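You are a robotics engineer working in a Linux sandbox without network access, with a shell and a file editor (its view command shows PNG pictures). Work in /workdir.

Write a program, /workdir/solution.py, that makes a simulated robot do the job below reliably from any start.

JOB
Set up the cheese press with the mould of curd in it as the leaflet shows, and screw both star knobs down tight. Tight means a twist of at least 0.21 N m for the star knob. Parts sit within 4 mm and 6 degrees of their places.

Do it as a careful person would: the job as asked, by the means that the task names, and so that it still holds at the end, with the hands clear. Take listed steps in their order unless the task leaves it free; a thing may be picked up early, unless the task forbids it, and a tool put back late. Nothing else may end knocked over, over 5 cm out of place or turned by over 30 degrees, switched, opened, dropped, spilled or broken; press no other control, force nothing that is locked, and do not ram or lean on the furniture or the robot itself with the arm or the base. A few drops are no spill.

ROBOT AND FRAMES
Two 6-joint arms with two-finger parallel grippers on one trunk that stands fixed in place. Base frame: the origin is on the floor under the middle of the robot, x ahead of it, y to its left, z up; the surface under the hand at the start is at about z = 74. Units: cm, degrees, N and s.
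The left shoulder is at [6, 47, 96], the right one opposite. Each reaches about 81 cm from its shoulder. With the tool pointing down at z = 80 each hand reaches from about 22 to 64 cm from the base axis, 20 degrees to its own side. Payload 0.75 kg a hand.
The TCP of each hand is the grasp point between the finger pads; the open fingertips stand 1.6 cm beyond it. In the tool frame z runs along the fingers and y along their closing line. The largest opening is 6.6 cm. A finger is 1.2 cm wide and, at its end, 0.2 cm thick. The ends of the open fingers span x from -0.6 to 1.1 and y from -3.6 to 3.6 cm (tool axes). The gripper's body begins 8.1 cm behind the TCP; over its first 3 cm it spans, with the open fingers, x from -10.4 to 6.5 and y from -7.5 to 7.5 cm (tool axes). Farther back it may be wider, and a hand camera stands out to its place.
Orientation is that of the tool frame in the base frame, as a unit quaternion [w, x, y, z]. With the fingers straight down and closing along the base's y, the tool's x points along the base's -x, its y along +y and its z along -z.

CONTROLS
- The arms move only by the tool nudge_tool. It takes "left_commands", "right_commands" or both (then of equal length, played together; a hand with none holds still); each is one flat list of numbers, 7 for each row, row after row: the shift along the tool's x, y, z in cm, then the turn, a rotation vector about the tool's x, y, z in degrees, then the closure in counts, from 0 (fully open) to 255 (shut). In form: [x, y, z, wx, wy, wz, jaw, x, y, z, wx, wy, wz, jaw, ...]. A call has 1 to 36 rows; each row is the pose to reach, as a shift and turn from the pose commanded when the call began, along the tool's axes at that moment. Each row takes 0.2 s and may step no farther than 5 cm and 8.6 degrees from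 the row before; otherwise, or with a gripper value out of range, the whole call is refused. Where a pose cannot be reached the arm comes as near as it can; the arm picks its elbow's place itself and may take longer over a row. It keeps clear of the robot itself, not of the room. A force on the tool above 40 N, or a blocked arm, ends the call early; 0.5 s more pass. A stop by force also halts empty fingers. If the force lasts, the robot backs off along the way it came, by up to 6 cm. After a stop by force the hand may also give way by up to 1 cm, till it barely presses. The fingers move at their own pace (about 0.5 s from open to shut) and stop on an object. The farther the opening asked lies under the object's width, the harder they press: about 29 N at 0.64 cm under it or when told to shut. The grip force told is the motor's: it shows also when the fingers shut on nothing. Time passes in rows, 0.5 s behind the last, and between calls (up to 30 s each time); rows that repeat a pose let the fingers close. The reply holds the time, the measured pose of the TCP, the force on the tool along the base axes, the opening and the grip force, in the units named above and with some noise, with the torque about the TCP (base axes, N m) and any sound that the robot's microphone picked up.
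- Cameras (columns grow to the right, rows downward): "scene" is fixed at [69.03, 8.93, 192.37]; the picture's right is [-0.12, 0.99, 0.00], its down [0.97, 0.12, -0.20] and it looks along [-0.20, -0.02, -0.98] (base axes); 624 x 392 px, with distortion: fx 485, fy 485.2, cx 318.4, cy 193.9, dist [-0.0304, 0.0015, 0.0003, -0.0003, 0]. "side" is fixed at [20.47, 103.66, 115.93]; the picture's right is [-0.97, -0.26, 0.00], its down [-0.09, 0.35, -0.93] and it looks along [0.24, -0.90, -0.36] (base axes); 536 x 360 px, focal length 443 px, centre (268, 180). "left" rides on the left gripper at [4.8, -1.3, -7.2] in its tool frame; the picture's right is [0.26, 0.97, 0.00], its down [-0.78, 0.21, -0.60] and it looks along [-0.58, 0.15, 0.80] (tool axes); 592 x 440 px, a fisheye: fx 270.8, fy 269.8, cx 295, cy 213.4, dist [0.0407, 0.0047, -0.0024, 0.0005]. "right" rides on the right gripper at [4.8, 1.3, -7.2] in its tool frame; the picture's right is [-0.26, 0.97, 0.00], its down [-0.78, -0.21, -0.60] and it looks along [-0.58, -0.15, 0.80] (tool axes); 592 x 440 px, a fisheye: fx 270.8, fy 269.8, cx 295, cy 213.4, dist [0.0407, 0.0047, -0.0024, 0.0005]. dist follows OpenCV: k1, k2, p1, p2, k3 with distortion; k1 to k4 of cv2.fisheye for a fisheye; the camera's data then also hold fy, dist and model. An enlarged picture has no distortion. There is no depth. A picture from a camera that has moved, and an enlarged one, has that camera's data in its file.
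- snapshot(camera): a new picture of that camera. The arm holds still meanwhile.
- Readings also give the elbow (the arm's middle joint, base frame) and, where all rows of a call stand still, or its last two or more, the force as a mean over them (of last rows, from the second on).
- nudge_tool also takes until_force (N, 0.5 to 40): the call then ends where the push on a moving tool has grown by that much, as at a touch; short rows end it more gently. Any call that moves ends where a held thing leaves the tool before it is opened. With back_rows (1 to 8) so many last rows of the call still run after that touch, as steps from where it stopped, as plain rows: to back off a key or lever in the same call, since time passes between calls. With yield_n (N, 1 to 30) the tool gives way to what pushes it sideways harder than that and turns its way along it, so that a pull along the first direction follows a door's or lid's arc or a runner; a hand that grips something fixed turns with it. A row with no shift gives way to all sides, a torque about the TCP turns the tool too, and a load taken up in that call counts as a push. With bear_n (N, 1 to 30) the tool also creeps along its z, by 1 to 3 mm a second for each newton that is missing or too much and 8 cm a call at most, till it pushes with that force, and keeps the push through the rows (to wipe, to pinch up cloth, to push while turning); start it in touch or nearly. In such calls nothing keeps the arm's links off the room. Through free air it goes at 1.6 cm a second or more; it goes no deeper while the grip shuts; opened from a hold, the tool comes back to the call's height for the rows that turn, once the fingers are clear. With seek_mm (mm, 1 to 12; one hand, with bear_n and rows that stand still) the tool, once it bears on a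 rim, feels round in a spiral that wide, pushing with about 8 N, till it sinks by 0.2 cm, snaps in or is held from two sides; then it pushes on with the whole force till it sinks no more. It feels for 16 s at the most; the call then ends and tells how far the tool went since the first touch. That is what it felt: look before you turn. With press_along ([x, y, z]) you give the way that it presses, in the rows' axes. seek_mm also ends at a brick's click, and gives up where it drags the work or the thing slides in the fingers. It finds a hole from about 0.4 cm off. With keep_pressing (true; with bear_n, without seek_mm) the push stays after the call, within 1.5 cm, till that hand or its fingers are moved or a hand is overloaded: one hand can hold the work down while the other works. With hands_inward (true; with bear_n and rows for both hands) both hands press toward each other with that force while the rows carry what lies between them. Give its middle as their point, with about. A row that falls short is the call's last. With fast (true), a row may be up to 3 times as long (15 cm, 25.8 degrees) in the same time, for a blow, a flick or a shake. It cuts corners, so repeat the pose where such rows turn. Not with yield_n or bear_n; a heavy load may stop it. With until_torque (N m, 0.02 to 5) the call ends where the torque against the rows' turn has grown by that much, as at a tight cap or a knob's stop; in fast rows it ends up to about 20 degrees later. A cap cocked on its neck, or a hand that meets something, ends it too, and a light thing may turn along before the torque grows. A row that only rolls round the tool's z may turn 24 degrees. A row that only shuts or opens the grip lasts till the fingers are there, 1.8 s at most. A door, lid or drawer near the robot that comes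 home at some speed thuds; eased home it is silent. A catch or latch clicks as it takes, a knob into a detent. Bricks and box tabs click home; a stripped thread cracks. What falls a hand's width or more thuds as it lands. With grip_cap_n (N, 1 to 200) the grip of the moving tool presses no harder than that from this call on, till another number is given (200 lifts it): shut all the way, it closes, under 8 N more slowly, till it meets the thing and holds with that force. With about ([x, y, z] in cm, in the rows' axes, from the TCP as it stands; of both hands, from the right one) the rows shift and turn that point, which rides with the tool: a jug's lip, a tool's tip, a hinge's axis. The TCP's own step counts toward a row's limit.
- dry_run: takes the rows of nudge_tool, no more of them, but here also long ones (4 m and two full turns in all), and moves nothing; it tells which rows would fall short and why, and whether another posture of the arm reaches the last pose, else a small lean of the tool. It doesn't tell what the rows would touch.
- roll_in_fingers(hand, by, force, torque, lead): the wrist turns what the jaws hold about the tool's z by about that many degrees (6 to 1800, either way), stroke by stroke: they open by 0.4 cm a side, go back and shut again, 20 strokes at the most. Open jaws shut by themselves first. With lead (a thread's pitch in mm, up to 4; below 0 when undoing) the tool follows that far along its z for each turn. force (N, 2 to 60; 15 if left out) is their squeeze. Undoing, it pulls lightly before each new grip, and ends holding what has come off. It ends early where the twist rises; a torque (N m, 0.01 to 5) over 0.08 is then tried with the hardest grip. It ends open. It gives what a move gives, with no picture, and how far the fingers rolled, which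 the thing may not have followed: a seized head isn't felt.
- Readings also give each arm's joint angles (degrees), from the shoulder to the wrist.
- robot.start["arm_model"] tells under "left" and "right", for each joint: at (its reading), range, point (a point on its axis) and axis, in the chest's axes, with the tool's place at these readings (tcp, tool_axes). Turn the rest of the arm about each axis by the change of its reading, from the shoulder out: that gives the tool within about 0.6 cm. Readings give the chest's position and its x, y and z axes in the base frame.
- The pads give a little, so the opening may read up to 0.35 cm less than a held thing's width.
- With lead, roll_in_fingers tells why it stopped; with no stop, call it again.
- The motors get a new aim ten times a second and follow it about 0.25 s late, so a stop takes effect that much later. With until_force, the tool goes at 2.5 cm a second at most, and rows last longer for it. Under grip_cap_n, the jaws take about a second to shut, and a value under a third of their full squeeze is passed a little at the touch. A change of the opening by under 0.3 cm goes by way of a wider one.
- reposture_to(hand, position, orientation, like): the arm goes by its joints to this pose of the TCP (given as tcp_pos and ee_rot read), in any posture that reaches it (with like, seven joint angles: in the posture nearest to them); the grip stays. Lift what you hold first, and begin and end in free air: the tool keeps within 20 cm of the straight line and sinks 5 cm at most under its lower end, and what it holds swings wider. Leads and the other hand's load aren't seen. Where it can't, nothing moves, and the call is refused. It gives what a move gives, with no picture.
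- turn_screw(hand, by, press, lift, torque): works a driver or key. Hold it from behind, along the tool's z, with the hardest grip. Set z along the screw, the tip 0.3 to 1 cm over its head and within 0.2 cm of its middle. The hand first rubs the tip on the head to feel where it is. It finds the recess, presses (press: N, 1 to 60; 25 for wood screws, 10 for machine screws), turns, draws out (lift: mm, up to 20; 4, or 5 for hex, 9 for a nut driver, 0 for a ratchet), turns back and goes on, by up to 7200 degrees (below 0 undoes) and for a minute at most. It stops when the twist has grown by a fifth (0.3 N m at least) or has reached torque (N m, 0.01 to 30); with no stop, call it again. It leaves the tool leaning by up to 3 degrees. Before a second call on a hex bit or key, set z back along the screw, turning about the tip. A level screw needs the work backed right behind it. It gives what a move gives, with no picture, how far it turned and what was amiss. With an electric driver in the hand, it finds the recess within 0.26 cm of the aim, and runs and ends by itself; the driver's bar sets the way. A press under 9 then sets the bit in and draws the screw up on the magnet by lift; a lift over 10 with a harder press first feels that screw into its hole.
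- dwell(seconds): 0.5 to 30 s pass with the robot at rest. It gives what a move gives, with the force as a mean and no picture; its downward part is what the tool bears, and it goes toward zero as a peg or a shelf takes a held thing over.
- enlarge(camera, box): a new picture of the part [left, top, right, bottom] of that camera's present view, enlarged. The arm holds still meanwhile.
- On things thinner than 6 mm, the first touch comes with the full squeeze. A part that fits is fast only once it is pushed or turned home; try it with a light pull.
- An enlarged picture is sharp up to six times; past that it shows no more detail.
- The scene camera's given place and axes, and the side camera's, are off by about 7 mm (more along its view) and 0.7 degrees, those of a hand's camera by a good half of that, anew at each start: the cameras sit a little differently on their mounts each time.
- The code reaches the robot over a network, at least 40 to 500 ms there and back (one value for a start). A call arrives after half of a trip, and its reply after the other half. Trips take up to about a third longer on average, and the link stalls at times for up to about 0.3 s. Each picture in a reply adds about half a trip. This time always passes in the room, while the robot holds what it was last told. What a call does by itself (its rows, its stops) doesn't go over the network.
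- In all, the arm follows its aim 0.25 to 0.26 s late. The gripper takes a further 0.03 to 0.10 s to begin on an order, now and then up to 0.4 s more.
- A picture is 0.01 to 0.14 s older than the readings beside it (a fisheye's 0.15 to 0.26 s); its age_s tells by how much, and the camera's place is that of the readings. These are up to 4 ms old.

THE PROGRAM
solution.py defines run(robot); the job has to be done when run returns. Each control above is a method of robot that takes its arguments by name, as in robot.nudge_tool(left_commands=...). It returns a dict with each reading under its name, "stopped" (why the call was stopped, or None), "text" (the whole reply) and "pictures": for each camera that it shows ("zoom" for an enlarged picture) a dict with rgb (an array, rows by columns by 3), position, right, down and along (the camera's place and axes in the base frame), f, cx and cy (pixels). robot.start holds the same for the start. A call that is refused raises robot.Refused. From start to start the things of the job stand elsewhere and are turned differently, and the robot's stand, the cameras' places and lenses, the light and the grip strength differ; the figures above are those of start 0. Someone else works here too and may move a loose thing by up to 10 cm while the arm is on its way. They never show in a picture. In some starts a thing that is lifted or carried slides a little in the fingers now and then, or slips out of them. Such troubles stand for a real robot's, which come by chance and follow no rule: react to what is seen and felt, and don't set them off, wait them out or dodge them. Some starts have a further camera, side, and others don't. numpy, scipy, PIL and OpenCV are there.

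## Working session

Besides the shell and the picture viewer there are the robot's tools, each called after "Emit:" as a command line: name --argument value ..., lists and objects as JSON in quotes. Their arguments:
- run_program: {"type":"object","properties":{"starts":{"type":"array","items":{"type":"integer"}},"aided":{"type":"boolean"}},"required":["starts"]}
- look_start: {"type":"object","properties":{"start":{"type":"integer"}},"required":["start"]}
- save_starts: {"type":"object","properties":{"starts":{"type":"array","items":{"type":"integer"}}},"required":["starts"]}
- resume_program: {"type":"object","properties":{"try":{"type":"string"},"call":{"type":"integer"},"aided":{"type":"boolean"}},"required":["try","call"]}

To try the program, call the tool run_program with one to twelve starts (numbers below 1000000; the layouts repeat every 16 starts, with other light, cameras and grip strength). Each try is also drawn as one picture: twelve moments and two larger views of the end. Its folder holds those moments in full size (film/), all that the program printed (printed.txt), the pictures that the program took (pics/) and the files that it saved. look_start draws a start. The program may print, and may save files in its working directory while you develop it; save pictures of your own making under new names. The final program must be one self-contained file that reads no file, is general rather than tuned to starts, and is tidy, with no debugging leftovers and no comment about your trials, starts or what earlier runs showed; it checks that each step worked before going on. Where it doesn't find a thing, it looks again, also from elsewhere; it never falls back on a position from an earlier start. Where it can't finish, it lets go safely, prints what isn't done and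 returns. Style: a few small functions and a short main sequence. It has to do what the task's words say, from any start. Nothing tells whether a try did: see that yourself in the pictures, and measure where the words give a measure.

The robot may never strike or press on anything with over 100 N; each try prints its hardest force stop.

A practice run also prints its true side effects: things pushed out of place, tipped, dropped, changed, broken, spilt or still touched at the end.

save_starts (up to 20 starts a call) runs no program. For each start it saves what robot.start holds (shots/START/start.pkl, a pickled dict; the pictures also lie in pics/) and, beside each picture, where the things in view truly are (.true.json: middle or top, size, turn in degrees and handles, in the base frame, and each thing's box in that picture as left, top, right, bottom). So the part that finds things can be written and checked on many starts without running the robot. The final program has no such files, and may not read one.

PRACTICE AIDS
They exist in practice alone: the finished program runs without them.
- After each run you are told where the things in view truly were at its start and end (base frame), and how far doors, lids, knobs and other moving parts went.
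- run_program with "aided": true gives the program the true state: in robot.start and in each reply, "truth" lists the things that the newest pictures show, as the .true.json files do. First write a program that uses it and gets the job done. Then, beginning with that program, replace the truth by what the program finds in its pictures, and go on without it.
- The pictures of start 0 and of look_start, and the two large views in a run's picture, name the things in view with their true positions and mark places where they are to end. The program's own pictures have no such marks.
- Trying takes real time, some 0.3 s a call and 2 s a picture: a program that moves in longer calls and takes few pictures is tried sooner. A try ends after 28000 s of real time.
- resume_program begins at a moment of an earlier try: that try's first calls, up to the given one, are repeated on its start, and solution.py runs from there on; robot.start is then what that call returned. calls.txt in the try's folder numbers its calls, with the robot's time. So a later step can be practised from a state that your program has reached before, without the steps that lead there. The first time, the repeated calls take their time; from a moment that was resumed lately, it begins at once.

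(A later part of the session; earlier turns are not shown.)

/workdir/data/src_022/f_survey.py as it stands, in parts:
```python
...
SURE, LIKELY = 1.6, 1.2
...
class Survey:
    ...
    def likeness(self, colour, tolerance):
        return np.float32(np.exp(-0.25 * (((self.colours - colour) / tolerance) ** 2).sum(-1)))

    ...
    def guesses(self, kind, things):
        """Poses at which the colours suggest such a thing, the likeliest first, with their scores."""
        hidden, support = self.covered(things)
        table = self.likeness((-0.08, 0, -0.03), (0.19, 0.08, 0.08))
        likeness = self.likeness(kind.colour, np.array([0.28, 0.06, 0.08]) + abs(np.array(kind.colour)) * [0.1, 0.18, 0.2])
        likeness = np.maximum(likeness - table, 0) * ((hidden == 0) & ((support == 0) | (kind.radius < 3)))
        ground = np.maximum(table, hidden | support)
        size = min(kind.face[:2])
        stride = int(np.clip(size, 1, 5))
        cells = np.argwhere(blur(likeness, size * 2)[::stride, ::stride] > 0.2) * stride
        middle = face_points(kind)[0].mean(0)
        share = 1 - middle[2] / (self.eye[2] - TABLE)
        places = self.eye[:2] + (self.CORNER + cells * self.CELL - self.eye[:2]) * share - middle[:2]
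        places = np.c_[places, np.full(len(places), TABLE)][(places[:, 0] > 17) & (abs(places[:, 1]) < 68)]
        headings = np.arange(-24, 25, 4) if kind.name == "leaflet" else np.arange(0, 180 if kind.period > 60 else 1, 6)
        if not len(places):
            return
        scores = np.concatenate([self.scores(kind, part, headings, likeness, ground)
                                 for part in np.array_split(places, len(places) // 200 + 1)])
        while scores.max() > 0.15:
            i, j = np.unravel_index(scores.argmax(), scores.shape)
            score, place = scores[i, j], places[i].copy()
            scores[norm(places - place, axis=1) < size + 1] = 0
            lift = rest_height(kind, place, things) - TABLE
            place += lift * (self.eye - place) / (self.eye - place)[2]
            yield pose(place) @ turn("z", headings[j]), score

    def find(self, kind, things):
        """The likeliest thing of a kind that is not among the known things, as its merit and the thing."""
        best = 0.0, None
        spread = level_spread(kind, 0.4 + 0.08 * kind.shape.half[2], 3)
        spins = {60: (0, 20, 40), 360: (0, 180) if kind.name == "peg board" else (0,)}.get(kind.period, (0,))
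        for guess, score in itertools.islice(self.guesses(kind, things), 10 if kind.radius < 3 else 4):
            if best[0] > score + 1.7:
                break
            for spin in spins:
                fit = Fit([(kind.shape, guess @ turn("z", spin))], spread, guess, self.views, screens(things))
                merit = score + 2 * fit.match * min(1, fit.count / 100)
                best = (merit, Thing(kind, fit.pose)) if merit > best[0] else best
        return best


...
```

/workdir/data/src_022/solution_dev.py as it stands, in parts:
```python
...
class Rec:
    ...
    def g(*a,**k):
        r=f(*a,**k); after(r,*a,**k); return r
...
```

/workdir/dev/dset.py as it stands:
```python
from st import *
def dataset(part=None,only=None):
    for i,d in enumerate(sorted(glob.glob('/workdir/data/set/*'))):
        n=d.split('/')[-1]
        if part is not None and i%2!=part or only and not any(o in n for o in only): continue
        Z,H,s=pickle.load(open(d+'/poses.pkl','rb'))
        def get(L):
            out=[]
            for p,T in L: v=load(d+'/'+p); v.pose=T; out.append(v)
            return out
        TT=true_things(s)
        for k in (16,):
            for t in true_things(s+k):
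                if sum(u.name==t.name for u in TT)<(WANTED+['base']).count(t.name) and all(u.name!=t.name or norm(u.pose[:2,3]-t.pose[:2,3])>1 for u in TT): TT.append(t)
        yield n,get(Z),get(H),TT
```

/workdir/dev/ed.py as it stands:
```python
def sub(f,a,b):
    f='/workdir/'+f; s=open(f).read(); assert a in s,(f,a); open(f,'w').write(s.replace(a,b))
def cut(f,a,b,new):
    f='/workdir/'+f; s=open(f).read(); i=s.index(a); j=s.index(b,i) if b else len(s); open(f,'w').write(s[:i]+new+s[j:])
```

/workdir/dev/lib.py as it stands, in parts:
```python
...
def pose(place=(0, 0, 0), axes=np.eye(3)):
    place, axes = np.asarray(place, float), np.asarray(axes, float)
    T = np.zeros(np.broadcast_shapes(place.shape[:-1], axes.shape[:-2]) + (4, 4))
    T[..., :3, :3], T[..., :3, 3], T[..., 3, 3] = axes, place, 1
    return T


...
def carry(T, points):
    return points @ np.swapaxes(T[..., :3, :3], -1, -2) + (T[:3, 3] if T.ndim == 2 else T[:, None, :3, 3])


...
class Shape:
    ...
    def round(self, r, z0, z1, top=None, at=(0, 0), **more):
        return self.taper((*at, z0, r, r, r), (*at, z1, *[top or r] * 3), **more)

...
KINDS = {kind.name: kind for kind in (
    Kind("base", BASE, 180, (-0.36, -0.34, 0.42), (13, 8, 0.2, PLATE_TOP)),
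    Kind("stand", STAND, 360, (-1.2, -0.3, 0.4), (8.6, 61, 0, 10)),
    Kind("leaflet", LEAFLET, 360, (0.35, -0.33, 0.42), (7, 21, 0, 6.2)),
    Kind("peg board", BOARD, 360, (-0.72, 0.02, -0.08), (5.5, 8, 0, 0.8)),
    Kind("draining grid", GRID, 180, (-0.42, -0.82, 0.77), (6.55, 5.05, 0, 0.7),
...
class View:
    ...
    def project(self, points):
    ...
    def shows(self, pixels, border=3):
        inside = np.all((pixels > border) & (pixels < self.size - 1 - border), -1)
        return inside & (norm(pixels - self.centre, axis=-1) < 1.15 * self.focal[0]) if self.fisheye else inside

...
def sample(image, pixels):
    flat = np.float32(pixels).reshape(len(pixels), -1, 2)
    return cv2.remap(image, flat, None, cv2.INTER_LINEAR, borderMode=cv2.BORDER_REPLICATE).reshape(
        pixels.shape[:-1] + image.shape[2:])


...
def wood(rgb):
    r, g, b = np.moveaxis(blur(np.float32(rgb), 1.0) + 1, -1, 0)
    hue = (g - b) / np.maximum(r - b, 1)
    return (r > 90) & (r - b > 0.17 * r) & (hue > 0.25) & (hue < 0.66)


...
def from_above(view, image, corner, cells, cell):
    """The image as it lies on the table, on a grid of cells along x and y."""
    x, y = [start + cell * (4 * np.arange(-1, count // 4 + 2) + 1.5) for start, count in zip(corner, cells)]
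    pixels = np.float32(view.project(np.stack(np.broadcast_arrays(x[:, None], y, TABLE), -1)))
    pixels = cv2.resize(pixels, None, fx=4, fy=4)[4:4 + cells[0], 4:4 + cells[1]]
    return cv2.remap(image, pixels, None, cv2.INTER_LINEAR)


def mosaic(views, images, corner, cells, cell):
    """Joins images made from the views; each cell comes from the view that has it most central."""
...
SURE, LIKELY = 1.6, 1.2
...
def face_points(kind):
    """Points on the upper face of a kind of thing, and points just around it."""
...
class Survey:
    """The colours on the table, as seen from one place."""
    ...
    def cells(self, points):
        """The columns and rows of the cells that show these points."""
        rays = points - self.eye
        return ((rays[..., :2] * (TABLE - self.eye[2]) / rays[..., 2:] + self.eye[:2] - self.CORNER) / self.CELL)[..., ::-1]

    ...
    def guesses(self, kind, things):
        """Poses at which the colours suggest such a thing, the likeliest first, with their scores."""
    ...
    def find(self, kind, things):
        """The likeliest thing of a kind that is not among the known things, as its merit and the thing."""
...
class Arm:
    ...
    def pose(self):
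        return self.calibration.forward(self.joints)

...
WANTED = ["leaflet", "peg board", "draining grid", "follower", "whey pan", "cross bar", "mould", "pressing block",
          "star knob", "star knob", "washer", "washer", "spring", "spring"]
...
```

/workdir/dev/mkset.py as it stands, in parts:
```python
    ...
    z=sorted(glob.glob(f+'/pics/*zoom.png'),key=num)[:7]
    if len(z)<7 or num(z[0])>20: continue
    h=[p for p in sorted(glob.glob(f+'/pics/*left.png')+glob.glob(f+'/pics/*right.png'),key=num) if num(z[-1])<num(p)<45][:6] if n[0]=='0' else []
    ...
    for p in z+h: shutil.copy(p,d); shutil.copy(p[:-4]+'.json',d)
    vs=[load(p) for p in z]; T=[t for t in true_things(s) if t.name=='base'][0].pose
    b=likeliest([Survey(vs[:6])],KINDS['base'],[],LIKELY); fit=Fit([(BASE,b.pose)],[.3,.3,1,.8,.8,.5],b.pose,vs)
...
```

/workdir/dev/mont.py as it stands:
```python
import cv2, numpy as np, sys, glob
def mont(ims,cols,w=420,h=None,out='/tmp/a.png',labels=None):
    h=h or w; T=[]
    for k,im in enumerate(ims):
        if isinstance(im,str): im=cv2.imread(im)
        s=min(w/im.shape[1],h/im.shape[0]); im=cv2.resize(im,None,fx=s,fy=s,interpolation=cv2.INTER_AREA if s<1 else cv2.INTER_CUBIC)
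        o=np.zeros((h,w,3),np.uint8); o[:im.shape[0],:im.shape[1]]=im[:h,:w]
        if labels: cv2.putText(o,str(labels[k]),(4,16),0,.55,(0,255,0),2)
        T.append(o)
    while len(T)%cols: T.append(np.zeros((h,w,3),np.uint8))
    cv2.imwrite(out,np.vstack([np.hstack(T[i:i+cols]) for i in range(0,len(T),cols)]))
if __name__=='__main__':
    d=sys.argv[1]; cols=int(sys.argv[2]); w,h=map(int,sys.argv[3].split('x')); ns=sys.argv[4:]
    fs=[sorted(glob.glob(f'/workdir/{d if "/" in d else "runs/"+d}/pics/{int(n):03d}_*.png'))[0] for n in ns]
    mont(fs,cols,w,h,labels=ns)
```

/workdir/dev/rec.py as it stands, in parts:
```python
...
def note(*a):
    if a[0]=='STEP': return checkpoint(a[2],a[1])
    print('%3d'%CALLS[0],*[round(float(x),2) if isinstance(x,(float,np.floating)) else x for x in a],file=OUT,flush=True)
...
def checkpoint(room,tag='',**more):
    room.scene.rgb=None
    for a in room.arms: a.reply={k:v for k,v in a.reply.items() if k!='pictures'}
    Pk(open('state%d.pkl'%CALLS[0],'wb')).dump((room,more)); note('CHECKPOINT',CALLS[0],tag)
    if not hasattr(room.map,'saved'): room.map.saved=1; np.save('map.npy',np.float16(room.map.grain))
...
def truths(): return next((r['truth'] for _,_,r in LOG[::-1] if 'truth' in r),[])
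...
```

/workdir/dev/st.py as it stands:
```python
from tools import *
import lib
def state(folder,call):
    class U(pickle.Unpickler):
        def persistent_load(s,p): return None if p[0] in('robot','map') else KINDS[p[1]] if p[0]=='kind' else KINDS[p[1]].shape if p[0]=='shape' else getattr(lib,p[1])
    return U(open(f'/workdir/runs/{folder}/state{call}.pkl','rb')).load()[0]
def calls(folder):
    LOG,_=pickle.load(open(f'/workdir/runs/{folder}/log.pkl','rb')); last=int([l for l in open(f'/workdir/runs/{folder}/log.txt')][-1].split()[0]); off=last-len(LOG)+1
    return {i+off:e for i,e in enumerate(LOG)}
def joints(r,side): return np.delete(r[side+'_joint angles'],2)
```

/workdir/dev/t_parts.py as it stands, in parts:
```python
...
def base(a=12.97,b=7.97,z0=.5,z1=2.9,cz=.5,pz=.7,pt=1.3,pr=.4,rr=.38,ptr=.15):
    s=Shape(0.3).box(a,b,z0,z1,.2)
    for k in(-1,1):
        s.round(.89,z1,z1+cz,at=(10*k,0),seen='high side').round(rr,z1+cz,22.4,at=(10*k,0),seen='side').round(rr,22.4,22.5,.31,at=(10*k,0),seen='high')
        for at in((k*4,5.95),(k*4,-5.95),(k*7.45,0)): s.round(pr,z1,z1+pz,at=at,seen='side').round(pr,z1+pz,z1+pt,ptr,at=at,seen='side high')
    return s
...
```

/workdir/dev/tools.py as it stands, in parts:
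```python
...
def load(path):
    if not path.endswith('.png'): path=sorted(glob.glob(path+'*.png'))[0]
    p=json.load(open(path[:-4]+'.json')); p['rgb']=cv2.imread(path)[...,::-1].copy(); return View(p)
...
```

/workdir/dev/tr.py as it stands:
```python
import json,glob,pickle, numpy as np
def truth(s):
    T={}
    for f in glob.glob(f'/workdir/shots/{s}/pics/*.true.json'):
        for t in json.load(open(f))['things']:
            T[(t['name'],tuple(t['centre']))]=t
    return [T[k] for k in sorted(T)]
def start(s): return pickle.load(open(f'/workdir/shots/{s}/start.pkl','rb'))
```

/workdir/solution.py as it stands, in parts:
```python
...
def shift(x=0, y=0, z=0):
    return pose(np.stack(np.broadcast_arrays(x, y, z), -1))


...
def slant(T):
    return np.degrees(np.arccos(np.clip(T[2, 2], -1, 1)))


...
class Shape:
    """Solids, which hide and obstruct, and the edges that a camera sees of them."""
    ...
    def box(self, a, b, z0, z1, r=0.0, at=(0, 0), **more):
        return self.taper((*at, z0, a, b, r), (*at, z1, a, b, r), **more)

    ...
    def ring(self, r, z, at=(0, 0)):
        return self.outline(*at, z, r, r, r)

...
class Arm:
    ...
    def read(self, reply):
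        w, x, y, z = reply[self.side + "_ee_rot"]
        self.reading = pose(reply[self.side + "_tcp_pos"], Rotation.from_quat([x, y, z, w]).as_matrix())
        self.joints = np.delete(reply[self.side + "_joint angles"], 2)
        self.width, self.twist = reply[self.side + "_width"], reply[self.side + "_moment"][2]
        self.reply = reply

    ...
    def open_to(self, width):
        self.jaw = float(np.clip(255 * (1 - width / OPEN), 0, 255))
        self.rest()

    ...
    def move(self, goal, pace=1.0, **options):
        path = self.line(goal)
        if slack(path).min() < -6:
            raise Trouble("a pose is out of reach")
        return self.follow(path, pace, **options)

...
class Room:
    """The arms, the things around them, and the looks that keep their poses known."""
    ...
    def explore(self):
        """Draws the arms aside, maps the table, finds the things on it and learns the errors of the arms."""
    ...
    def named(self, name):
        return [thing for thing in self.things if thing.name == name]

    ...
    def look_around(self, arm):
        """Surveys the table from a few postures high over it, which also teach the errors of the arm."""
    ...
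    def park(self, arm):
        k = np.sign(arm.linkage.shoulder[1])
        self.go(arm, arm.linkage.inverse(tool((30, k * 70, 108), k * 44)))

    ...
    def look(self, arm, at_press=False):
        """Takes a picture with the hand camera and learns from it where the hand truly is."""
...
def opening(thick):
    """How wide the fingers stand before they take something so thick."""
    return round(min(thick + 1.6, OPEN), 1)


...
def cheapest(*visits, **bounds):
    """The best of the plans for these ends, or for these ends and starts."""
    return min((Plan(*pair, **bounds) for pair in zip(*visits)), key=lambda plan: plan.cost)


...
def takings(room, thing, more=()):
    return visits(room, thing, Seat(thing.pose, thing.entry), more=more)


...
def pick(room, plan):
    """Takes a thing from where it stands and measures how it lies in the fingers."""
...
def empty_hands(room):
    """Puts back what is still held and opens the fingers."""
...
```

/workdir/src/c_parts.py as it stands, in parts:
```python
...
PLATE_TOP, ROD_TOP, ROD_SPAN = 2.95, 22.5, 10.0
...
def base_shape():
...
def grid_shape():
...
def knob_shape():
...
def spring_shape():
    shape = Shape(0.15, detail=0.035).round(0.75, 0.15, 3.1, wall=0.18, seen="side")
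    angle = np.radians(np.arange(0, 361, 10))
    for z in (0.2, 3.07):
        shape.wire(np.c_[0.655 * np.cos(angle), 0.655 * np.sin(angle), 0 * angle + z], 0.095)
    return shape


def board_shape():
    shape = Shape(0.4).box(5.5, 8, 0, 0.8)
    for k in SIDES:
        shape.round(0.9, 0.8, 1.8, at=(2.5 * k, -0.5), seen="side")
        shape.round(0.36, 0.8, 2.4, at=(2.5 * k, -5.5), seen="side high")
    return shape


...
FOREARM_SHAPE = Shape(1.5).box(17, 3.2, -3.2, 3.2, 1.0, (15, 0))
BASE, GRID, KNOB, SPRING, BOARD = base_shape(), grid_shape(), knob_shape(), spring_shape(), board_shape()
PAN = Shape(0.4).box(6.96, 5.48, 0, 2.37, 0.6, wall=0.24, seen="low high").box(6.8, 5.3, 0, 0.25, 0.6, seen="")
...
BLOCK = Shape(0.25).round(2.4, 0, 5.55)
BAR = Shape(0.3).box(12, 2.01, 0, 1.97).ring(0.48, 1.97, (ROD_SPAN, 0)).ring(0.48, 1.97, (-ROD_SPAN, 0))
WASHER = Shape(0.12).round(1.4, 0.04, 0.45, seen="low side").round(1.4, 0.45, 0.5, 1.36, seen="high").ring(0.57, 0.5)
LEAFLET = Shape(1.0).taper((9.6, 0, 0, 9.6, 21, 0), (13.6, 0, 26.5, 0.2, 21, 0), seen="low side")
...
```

```bash
cd /workdir/dev && for s in 0 5 11; do ls ../data/sv$s/pics/*zoom.png | wc -l; done; sed -i 's/if len(z)<7 or num/if len(z)<4 or num/; s/vs\[:6\]/tiles/g; s/z\[:6\]/z[:len(tiles)]/; s/vs=\[load(p) for p in z\];/vs=[load(p) for p in z]; tiles=vs[:-1];/' mkset.py && (python3 mkset.py 0 & python3 mkset.py 1; wait); cat > t_col2.py <<'E'
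from dset import *
R=[]
for n,tiles,H,TT in dataset(int(sys.argv[1])):
    S=Survey(tiles); med=np.median(tiles[2].rgb[wood(tiles[2].rgb)],0)
    for t in TT:
        on,_=face_points(t.kind); c=sample(np.float32(S.colours),S.cells(carry(t.pose,on))[None])[0]
        R.append((n,t.name,np.median(c,0),med))
pickle.dump(R,open(f'/tmp/col{sys.argv[1]}.pkl','wb'))
E
(python3 t_col2.py 0 & python3 t_col2.py 1; wait); python3 - <<'E'
from tools import *
R=pickle.load(open('/tmp/col0.pkl','rb'))+pickle.load(open('/tmp/col1.pkl','rb'))
np.set_printoptions(precision=2)
for k in KINDS:
    C=np.array([r[2] for r in R if r[1]==k])
    if len(C): print('%-15s'%k,len(C),KINDS[k].colour,'mean',C.mean(0),'sd',C.std(0),'min',C.min(0),'max',C.max(0))
for r in sorted([r for r in R if r[1]=='cross bar'],key=lambda r:r[2][1]): print(r[0],r[2],r[3],end=' | ')
E
```

```text
5
5
5
sv1 0; sv0 0; sv3 0; sv2 0; sv5 0; sv4 0; sv6 0; sv7 0; sv8 0; sv9 0; sv11 0; sv10 0; base            46 (-0.36, -0.34, 0.42) mean [-0.38 -0.35  0.42] sd [0.05 0.02 0.04] min [-0.46 -0.37  0.27] max [-0.26 -0.24  0.5 ]
leaflet         6 (0.35, -0.33, 0.42) mean [ 0.36 -0.32  0.42] sd [0.04 0.   0.01] min [ 0.28 -0.33  0.4 ] max [ 0.41 -0.32  0.44]
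peg board       46 (-0.72, 0.02, -0.08) mean [-0.7   0.03 -0.11] sd [0.04 0.01 0.04] min [-0.78 -0.   -0.2 ] max [-0.6   0.05  0.01]
draining grid   46 (-0.42, -0.82, 0.77) mean [-0.35 -0.86  0.77] sd [0.06 0.09 0.07] min [-0.51 -1.    0.57] max [-0.21 -0.61  0.92]
follower        46 (-0.44, -0.98, 0.85) mean [-0.33 -0.96  0.85] sd [0.1  0.11 0.07] min [-0.69 -1.21  0.71] max [-0.12 -0.72  0.98]
whey pan        46 (0.25, -0.29, 0.3) mean [ 0.22 -0.28  0.3 ] sd [0.1  0.02 0.05] min [ 0.09 -0.33  0.2 ] max [ 0.5  -0.24  0.4 ]
cross bar       46 (0.23, -0.2, 0.14) mean [ 0.22 -0.2   0.14] sd [0.03 0.01 0.03] min [ 0.13 -0.21  0.03] max [ 0.28 -0.14  0.18]
mould           46 (0.08, -0.34, 0.25) mean [ 0.12 -0.34  0.23] sd [0.05 0.02 0.05] min [-0.01 -0.37  0.12] max [ 0.3  -0.29  0.32]
pressing block  46 (0.28, -0.21, 0.19) mean [ 0.28 -0.21  0.19] sd [0.04 0.01 0.04] min [ 0.21 -0.23  0.11] max [ 0.4  -0.17  0.29]
star knob       92 (-1.08, -0.23, 0.35) mean [-1.06 -0.22  0.35] sd [0.07 0.02 0.05] min [-1.21 -0.26  0.15] max [-0.82 -0.09  0.48]
washer          92 (-0.45, -0.09, -0.8) mean [-0.48 -0.1  -0.87] sd [0.11 0.02 0.07] min [-0.61 -0.13 -1.03] max [-0.22 -0.06 -0.6 ]
spring          92 (0.0, -0.27, 0.35) mean [ 0.03 -0.26  0.37] sd [0.08 0.04 0.06] min [-0.26 -0.31  0.21] max [ 0.16 -0.17  0.48]
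019_start2 [ 0.22 -0.21  0.16] [254. 171. 110.] | 018_start2 [ 0.22 -0.21  0.15] [254. 171. 110.] | 021_start9 [ 0.26 -0.21  0.18] [231. 151.  90.] | sv2 [ 0.25 -0.21  0.17] [222. 142.  77.] | sv9 [ 0.26 -0.21  0.18] [198. 125.  64.] | 022_start32 [ 0.24 -0.21  0.17] [235. 155.  93.] | 018_start5 [ 0.21 -0.2   0.14] [250. 163. 102.] | 019_start5 [ 0.21 -0.2   0.14] [250. 163. 102.] | 022_start40 [ 0.23 -0.2   0.16] [205. 136.  86.] | sv4 [ 0.25 -0.2   0.17] [192. 121.  57.] | 020_start5 [ 0.21 -0.2   0.14] [250. 163. 102.] | sv11 [ 0.24 -0.2   0.17] [205. 127.  64.] | sv7 [ 0.2  -0.2   0.13] [228. 140.  73.] | 017_start5 [ 0.21 -0.2   0.14] [250. 163. 102.] | 021_start13 [ 0.28 -0.2   0.17] [218. 145.  91.] | 022_start37 [ 0.23 -0.2   0.16] [239. 158. 101.] | 018_start11 [ 0.24 -0.2   0.15] [225. 150.  93.] | sv0 [ 0.27 -0.2   0.14] [192. 122.  62.] | sv8 [ 0.23 -0.2   0.15] [196. 125.  65.] | 021_start10 [ 0.25 -0.2   0.16] [228. 146.  87.] | 019_start4 [ 0.23 -0.2   0.16] [224. 148.  87.] | 022_start34 [ 0.21 -0.2   0.14] [244. 171. 116.] | sv10 [ 0.24 -0.2   0.15] [204. 127.  66.] | 022_start35 [ 0.23 -0.2   0.14] [200. 134.  86.] | 020_start4 [ 0.23 -0.2   0.16] [224. 148.  87.] | 019_start8 [ 0.22 -0.2   0.15] [228. 152.  93.] | 022_start41 [ 0.2  -0.2   0.13] [251. 164. 110.] | 022_start47 [ 0.21 -0.2   0.13] [242. 161.  99.] | 020_start8 [ 0.22 -0.2   0.15] [228. 152.  94.] | 022_start36 [ 0.22 -0.2   0.15] [241. 155.  91.] | 022_start43 [ 0.21 -0.2   0.13] [230. 162. 109.] | sv5 [ 0.2  -0.2   0.14] [211. 133.  70.] | 021_start1 [ 0.25 -0.19  0.13] [219. 141.  88.] | 022_start33 [ 0.19 -0.19  0.12] [240. 158.  97.] | sv3 [ 0.21 -0.19  0.11] [201. 129.  68.] | sv12 [ 0.21 -0.19  0.1 ] [220. 151.  99.] | 018_start0 [ 0.21 -0.19  0.1 ] [220. 151.  99.] | sv1 [ 0.22 -0.19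  0.13] [183. 115.  56.] | 017_start0 [ 0.21 -0.19  0.1 ] [221. 152. 100.] | 021_start15 [ 0.2  -0.18  0.1 ] [233. 153.  98.] | 021_start12 [ 0.22 -0.18  0.12] [230. 155. 101.] | sv6 [ 0.19 -0.18  0.09] [204. 127.  64.] | 021_start6 [ 0.17 -0.17  0.07] [243. 165. 115.] | 021_start14 [ 0.18 -0.17  0.08] [232. 166. 123.] | 022_start39 [ 0.22 -0.16  0.1 ] [208. 130.  84.] | 022_start46 [ 0.13 -0.14  0.03] [254. 171. 119.] | 
```

```bash
cd /workdir/dev && cat > t_rank.py <<'E'
"""rank and score of the true thing among the guesses, for scene and hand surveys"""
from dset import *
part=int(sys.argv[1]); names=sys.argv[2].split(','); R=[]
for n,tiles,H,TT in dataset(part,sys.argv[3:] or None):
    TT=[t for t in TT if t.name!='leaflet']
    for vi,views in enumerate([tiles]+[[h] for h in H]):
        S=Survey(views)
        if vi==0:
            m,leaf=S.find(KINDS['leaflet'],[t for t in TT if t.name=='base']); TT+=[leaf]*(m>LIKELY)
        for name in names:
            name=[k for k in KINDS if name in k][0]; K=KINDS[name]
            for t in [t for t in TT if t.name==name]:
                if vi and not views[0].shows(views[0].project(carry(t.pose,t.shape.points))).all(): continue
                known=[u for u in TT if u is not t and (u.name not in WANTED or WANTED.index(u.name)<=WANTED.index(name))]
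                G=list(itertools.islice(S.guesses(K,known),40)); hit=[i for i,(g,s) in enumerate(G) if norm(g[:2,3]-t.pose[:2,3])<1.2]
                R.append((n,vi,name,hit[0] if hit else 99,G[hit[0]][1] if hit else 0,G[0][1] if G else 0,t.pose[:2,3]))
pickle.dump(R,open(f'/tmp/rank{part}.pkl','wb'))
E
cat > t_rank_show.py <<'E'
from tools import *
R=pickle.load(open('/tmp/rank0.pkl','rb'))+pickle.load(open('/tmp/rank1.pkl','rb'))
for name in dict.fromkeys(r[2] for r in R):
    for hand in (0,1):
        Q=[r for r in R if r[2]==name and (r[1]>0)==hand]
        if not Q: continue
        k=np.array([r[3] for r in Q]); print(name,['scene','hand'][hand],len(Q),'first %d top4 %d top10 %d top40 %d'%tuple((k<a).sum() for a in(1,4,10,40)),'score',np.percentile([r[4] for r in Q],[0,5,25,50]).round(2))
        if not hand: print('   ',' '.join('%s:%d/%.2f/%.2f'%(r[0],r[3],r[4],r[5]) for r in Q if r[3]>2))
E
time (python3 t_rank.py 0 spring,bar,block,pan & python3 t_rank.py 1 spring,bar,block,pan; wait); python3 t_rank_show.py
```

```text
Traceback (most recent call last):
  File "/workdir/dev/t_rank.py", line 9, in <module>
    m,leaf=S.find(KINDS['leaflet'],[t for t in TT if t.name=='base']); TT+=[leaf]*(m>LIKELY)
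                                                                           ~~~~~~^^~~~~~~~~~
TypeError: can't multiply sequence by non-int of type 'numpy.bool'
Traceback (most recent call last):
  File "/workdir/dev/t_rank.py", line 9, in <module>
    m,leaf=S.find(KINDS['leaflet'],[t for t in TT if t.name=='base']); TT+=[leaf]*(m>LIKELY)
                                                                           ~~~~~~^^~~~~~~~~~
TypeError: can't multiply sequence by non-int of type 'numpy.bool'

real	0m1.609s
user	0m2.944s
sys	0m0.207s
Traceback (most recent call last):
  File "/workdir/dev/t_rank_show.py", line 2, in <module>
    R=pickle.load(open('/tmp/rank0.pkl','rb'))+pickle.load(open('/tmp/rank1.pkl','rb'))
                  ~~~~^^^^^^^^^^^^^^^^^^^^^^^
FileNotFoundError: [Errno 2] No such file or directory: '/tmp/rank0.pkl'
```

```bash
cd /workdir/dev && sed -i 's/\*(m>LIKELY)/*int(m>LIKELY)/' t_rank.py && time (python3 t_rank.py 0 spring,bar,block,pan & python3 t_rank.py 1 spring,bar,block,pan; wait); python3 t_rank_show.py
```

```text
spring scene 92 first 85 top4 90 top10 90 top40 92 score [0.34 0.45 0.59 0.66]
    021_start15:17/0.37/0.48 022_start39:27/0.34/0.50
spring hand 204 first 54 top4 84 top10 106 top40 141 score [0.   0.   0.   0.42]
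cross bar scene 46 first 44 top4 44 top10 44 top40 45 score [0.   0.59 0.78 0.8 ]
    021_start1:99/0.00/0.85 022_start46:16/0.28/0.38
cross bar hand 67 first 33 top4 43 top10 46 top40 47 score [0.   0.   0.   0.56]
pressing block scene 46 first 41 top4 41 top10 41 top40 41 score [0.   0.   0.67 0.74]
    017_start0:99/0.00/0.40 018_start0:99/0.00/0.40 sv11:99/0.00/0.64 sv0:99/0.00/0.43 sv12:99/0.00/0.40
pressing block hand 85 first 33 top4 35 top10 35 top40 35 score [0. 0. 0. 0.]
whey pan scene 46 first 40 top4 46 top10 46 top40 46 score [0.55 0.59 0.67 0.72]
    
whey pan hand 70 first 53 top4 56 top10 57 top40 57 score [0.   0.   0.37 0.6 ]
real	2m55.504s
user	5m34.033s
sys	0m5.026s
```

```bash
cd /workdir/dev && cat > t_vis.py <<'E'
from dset import *
ims=[];labs=[]
for n0,name in [a.split(':') for a in sys.argv[1:]]:
  for n,tiles,H,TT in dataset(None,[n0]):
    S=Survey(tiles); name=[k for k in KINDS if name in k][0]; K=KINDS[name]
    rgb=mosaic(tiles,(from_above(v,v.rgb,S.CORNER,S.CELLS,S.CELL) for v in tiles),S.CORNER,S.CELLS,S.CELL)[...,::-1].copy()
    known=[t for t in TT if t.name!=name and t.name!='leaflet']; known+=[S.find(KINDS['leaflet'],known)[1]]
    for i,(g,s) in enumerate(itertools.islice(S.guesses(K,known),25)):
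        c=S.cells(carry(g,np.array([[0,0,K.face[3]]])))[0].astype(int); cv2.circle(rgb,tuple(c.tolist()),9,(0,0,255) if i<10 else (255,0,0),1); cv2.putText(rgb,'%d'%i,(c[0]+8,c[1]-5),0,.35,(0,0,0),1)
    ims.append(rgb); labs.append(n+name); break
mont(ims,2,900,490,labels=labs)
E
python3 t_vis.py 022_start39:spring 021_start15:spring 022_start46:bar 017_start0:block
```

```text
(no output)
```

View /tmp/a.png

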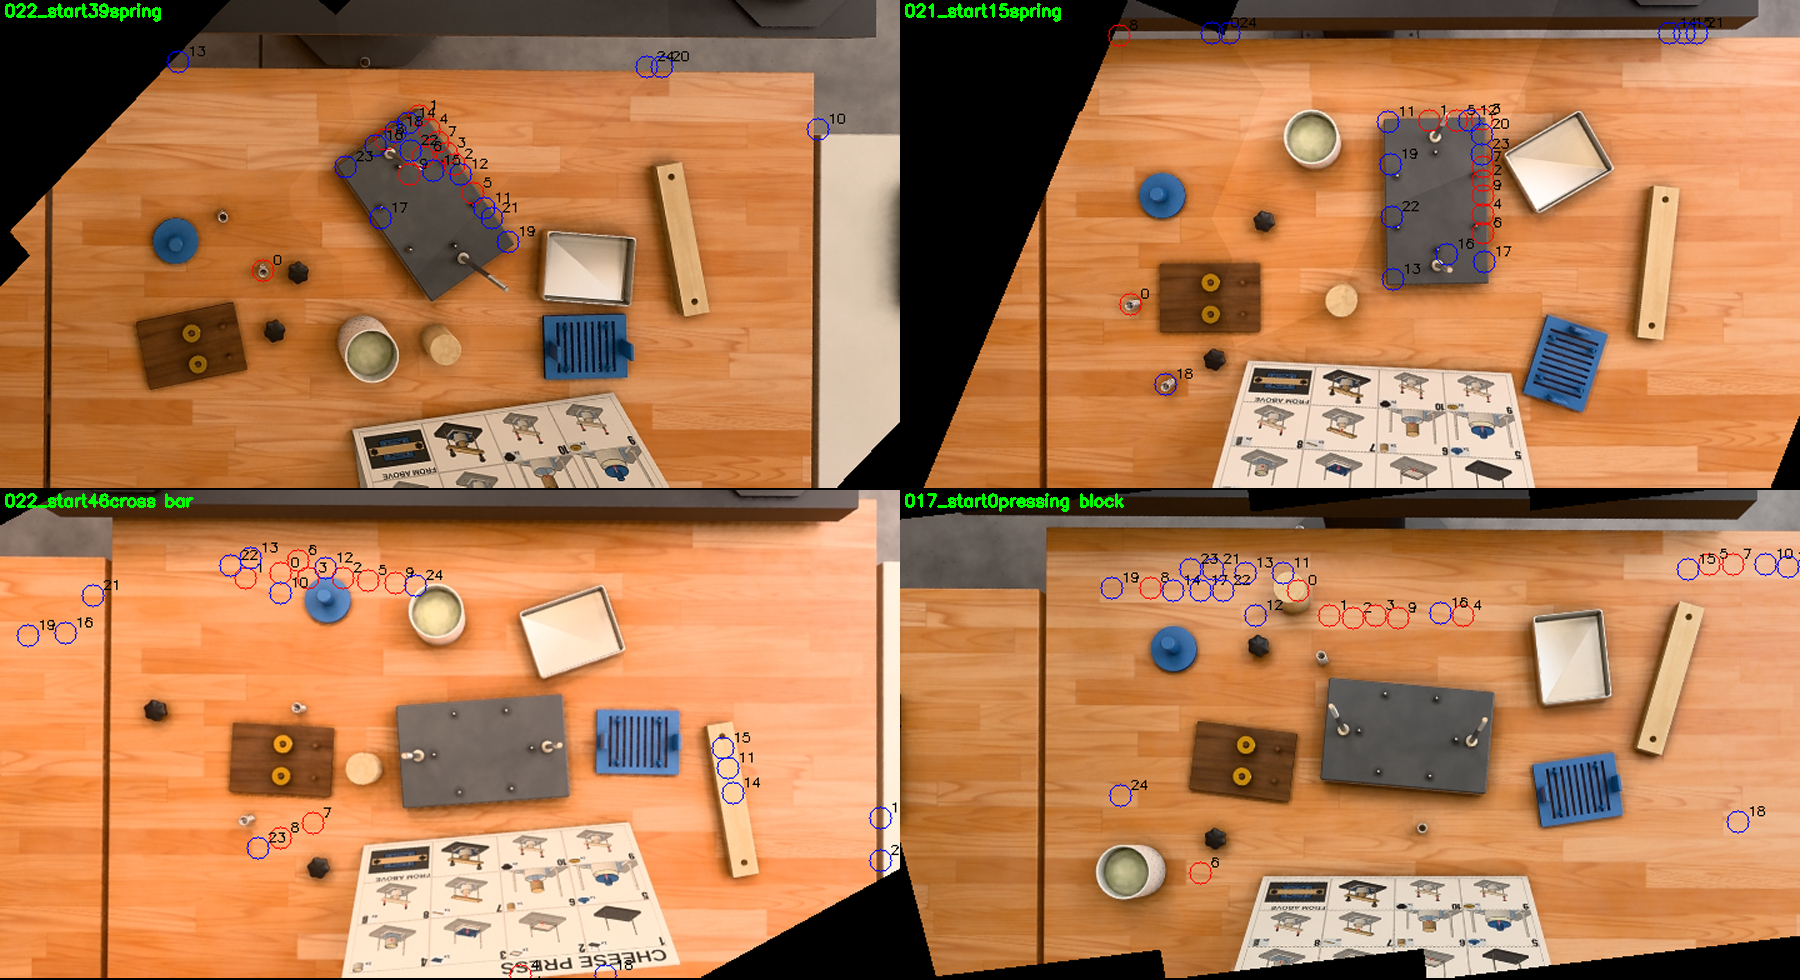

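```bash
cd /workdir && python3 - <<'E'
import sys; sys.path.insert(0,'dev')
from ed import *
sub('src/f_survey.py','''        table = self.likeness((-0.08, 0, -0.03), (0.19, 0.08, 0.08))
''','''        table, plate = [self.likeness(colour, (0.19, 0.08, 0.08)) for colour in ((-0.08, 0, -0.03), KINDS["base"].colour)]
''')
sub('src/f_survey.py','''        likeness = np.maximum(likeness - table, 0) * (''','''        likeness = np.maximum(likeness - table - plate * support, 0) * (''')
sub('src/f_survey.py','''        for guess, score in itertools.islice(self.guesses(kind, things), 10 if kind.radius < 3 else 4):
            if best[0] > score + 1.7:
                break
''','''        for rank, (guess, score) in enumerate(itertools.islice(self.guesses(kind, things), 4 + 4 * len(self.views))):
            if best[0] > score + 1.7 or best[0] > SURE and rank > 4:
                break
''')
E
python3 dev/build.py; cd dev; cat > t_search.py <<'E'
"""whole search per case: merits of true finds, and of the best false find once all are known"""
from dset import *
part=int(sys.argv[1]); R=[]
for n,tiles,H,TT in dataset(part,sys.argv[3:] or None):
    t0=time.time(); S=Survey(tiles); things=[]; out=[]
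    for name in ['base']+WANTED:
        m,t=S.find(KINDS[name],things); e=min([norm(u.pose[:2,3]-t.pose[:2,3]) for u in TT if u.name==name]+[99]) if t else -1
        if m>SURE: things.append(t)
        R.append((n,0,name,'true',m,e))
    dt=time.time()-t0
    if sys.argv[2]=='f':
      for vi,s in enumerate([S]+[Survey([h]) for h in H[:6]]):
        for name in ('spring','washer','star knob','cross bar','pressing block'):
            m,t=s.find(KINDS[name],things); R.append((n,vi,name,'false',m,t and t.pose[:3,3]))
    R.append((n,0,'time','time',dt,0))
pickle.dump(R,open(f'/tmp/search{part}.pkl','wb'))
E
cat > t_search_show.py <<'E'
from tools import *
np.set_printoptions(precision=1)
R=pickle.load(open('/tmp/search0.pkl','rb'))+pickle.load(open('/tmp/search1.pkl','rb'))
print('time',np.percentile([r[4] for r in R if r[2]=='time'],[50,100]))
for name in dict.fromkeys(['base']+WANTED):
    Q=[r for r in R if r[2]==name and r[3]=='true']
    print(name,' '.join('%.2f'%x for x in np.percentile([r[4] for r in Q],[0,10,50])),'|',' '.join('%s:%.2f/%.1f'%(r[0],r[4],r[5]) for r in Q if r[4]<1.75 or (r[5]>.7 and name!='leaflet')))
    for hand in (0,1):
        Q=sorted([r for r in R if r[2]==name and r[3]=='false' and (r[1]>0)==hand],key=lambda r:-r[4])
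        if Q: print('    false',['scene','hand'][hand],'>1.2:',sum(r[4]>1.2 for r in Q),'of',len(Q),' '.join('%s/%d:%.2f%s'%(r[0],r[1],r[4],r[5]) for r in Q[:4]))
E
time (timeout 560 python3 t_search.py 0 t & timeout 560 python3 t_search.py 1 t; wait); python3 t_search_show.py
```

```text
time [ 8.6 10.9]
base 2.17 2.36 2.50 | 
leaflet 1.87 1.95 2.24 | 
peg board 2.04 2.11 2.30 | 
draining grid 2.04 2.23 2.39 | 
follower 1.92 2.14 2.50 | 
whey pan 1.98 2.05 2.28 | sv1:2.09/0.7
cross bar 1.65 2.27 2.46 | 022_start46:1.65/0.3
mould 1.93 1.96 2.06 | 
pressing block 1.61 2.17 2.44 | 017_start0:1.67/0.1 018_start0:1.66/0.1 sv0:1.61/0.1 sv12:1.68/0.1 sv3:2.45/0.8
star knob 2.06 2.30 2.47 | 
washer 2.36 2.45 2.52 | 
spring 1.63 1.97 2.18 | sv2:1.63/0.3
real	3m22.885s
user	6m29.336s
sys	0m2.148s
```

```bash
cd /workdir/dev; time (timeout 570 python3 t_search.py 0 f 022_ 021_start15 021_start6 & timeout 570 python3 t_search.py 1 f 022_ 021_start15 021_start6; wait); python3 t_search_show.py | grep -B1 false
```

```text
cross bar 1.65 2.27 2.53 | 022_start46:1.65/0.3
    false scene >1.2: 11 of 14 022_start46/0:1.76[87.2 14.9 74. ] 022_start35/0:1.66[ 28.2 -47.3  74. ] 022_start39/0:1.52[37.2  6.2 74. ] 022_start33/0:1.52[27.   5.7 74. ]
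    false hand >1.2: 33 of 84 022_start32/5:1.73[29.5 40.7 74. ] 021_start15/2:1.62[83.2 34.5 74. ] 022_start35/2:1.53[83.7 22.9 74. ] 022_start46/5:1.49[28.8 34.7 74. ]
--
pressing block 2.19 2.34 2.48 | 
    false scene >1.2: 0 of 14 022_start46/0:1.15[87.9 12.  74. ] 022_start33/0:1.14[ 25.6 -28.4  74. ] 022_start35/0:1.11[ 27.7 -34.7  74. ] 021_start15/0:1.00[33.6  1.2 74. ]
    false hand >1.2: 0 of 84 022_start41/5:1.03[22.8 -5.5 74. ] 022_start46/5:1.02[60.1 26.5 74. ] 022_start32/5:1.00[62.6 57.4 74. ] 022_start40/6:0.98[70.1 18.5 74. ]
star knob 2.06 2.27 2.51 | 
    false scene >1.2: 1 of 14 022_start39/0:1.21[ 21.3 -29.1  74. ] 022_start32/0:1.08[17.6 55.6 74. ] 022_start36/0:1.05[16.6 40.7 74. ] 022_start41/0:1.02[ 16.7 -58.   74. ]
    false hand >1.2: 9 of 84 022_start40/4:1.61[ 22.3 -31.7  74. ] 022_start35/1:1.42[50.6 -1.7 74. ] 022_start40/5:1.41[ 22.3 -19.2  74. ] 022_start39/4:1.32[ 21.9 -31.   74. ]
washer 2.36 2.43 2.52 | 
    false scene >1.2: 0 of 14 021_start15/0:0.00None 022_start33/0:0.00None 022_start35/0:0.00None 022_start37/0:0.00None
    false hand >1.2: 0 of 84 021_start15/1:0.00None 021_start15/2:0.00None 021_start15/3:0.00None 021_start15/4:0.00None
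spring 1.94 2.03 2.18 | 
    false scene >1.2: 4 of 14 022_start46/0:1.43[88.5 13.9 74. ] 022_start43/0:1.32[ 17.3 -49.   74. ] 022_start39/0:1.22[24.  32.7 74. ] 022_start47/0:1.22[32.9 -2.4 74. ]
    false hand >1.2: 5 of 84 022_start32/2:1.59[ 27.6 -49.   74. ] 022_start40/2:1.53[ 23.5 -55.2  74. ] 022_start47/5:1.32[33.8 12.9 77. ] 022_start32/5:1.23[18.2 -3.3 74. ]
real	5m22.045s
user	10m14.624s
sys	0m1.243s
```

```bash
cd /workdir && python3 - <<'E'
import sys; sys.path.insert(0,'dev')
from ed import *
sub('src/c_parts.py','''def board_shape():''','''def bar_shape():
    shape = Shape(0.3).box(12, 2.01, 0, 1.97)
    shape.spacing = 0.08
    return shape.ring(0.48, 1.97, (ROD_SPAN, 0)).ring(0.48, 1.97, (-ROD_SPAN, 0))


def board_shape():''')
sub('src/c_parts.py','''BAR = Shape(0.3).box(12, 2.01, 0, 1.97).ring(0.48, 1.97, (ROD_SPAN, 0)).ring(0.48, 1.97, (-ROD_SPAN, 0))
''','')
sub('src/c_parts.py','''BASE, GRID, KNOB, SPRING, BOARD = base_shape(), grid_shape(), knob_shape(), spring_shape(), board_shape()''','''BASE, GRID, KNOB, SPRING, BAR, BOARD = base_shape(), grid_shape(), knob_shape(), spring_shape(), bar_shape(), board_shape()''')
E
cat > dev/x_drop.py <<'E'

def main(robot):
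    room=Room(robot); room.explore(); checkpoint(room,'ready')
    rnd=np.random.default_rng(int(abs(room.base.pose[0,3])*1000))
    for name,heights in (('spring',(2,4,7)),('star knob',(2,4,7)),('pressing block',(6,)),('washer',(5,))):
        for n,thing in enumerate(room.named(name)):
            for h in heights[n:]+(15,)*n*(name!='washer'):
                h*=rnd.uniform(.8,1.25)
                try:
                    plan=cheapest(takings(room,thing))
                    if plan.cost>60: break
                    plan.origin=plan.seat; arm=plan.arm
                    pick(room,plan); arm.move(shift(z=h-plan.origin.rise)@arm.pose,.5)
                    arm.open_to(plan.thick+.3); arm.load=None; thing.pose=plan.origin.pose; arm.open_to(opening(plan.thick))
                    arm.move(shift(z=max(0,7-h)+.1)@arm.pose,.5); room.look(arm)
                    T=min((t for t in truths() if name in t['name']),key=lambda t:norm(t['centre'][:2]-thing.pose[:2,3]),default=None)
                    note('DROP',name,h,'lean',180-slant(plan.grip),T and (np.round(T['centre']-thing.pose[:3,3],1),T['tilt'],T['size']))
                    if not T or T['tilt']>10 or norm(T['centre'][:2]-thing.pose[:2,3])>4: break
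                except (Trouble,robot.Refused) as e:
                    note('TROUBLE',e); empty_hands(room); break
    for arm in room.arms: room.park(arm)
    room.tiles(); note('END',[(t['name'],t['centre'],t['yaw'],t['tilt']) for t in truths() if t.get('tilt',0)>3]); checkpoint(room,'dropped')
    for arm in room.arms[::-1][:1]: room.look_around(arm)
E
python3 dev/build.py rec.py x_drop.py; python3 -c "import ast;ast.parse(open('/workdir/solution.py').read())"; cat dev/slips.py
```

```text
from st import *
for folder in sys.argv[1:]:
    C=calls(folder)
    for i,(n,k,r) in C.items():
        if r.get('stopped') and 'left the tool' in r['stopped']:
            side='left' if 'left hand' in r['stopped'] else 'right'
            print(folder,i,r['stopped'][:40])
            j=i
            while C[j][2].get(side+'_finger_force',99)>3 or j==i: j-=1
            for m in range(j,i+1):
                q=C[m][2]
                if side+'_tcp_pos' in q: print('   ',m,q['time'],q[side+'_tcp_pos'],q[side+'_width'],q[side+'_finger_force'],len(C[m][1].get(side+'_commands',[]))//7)
```

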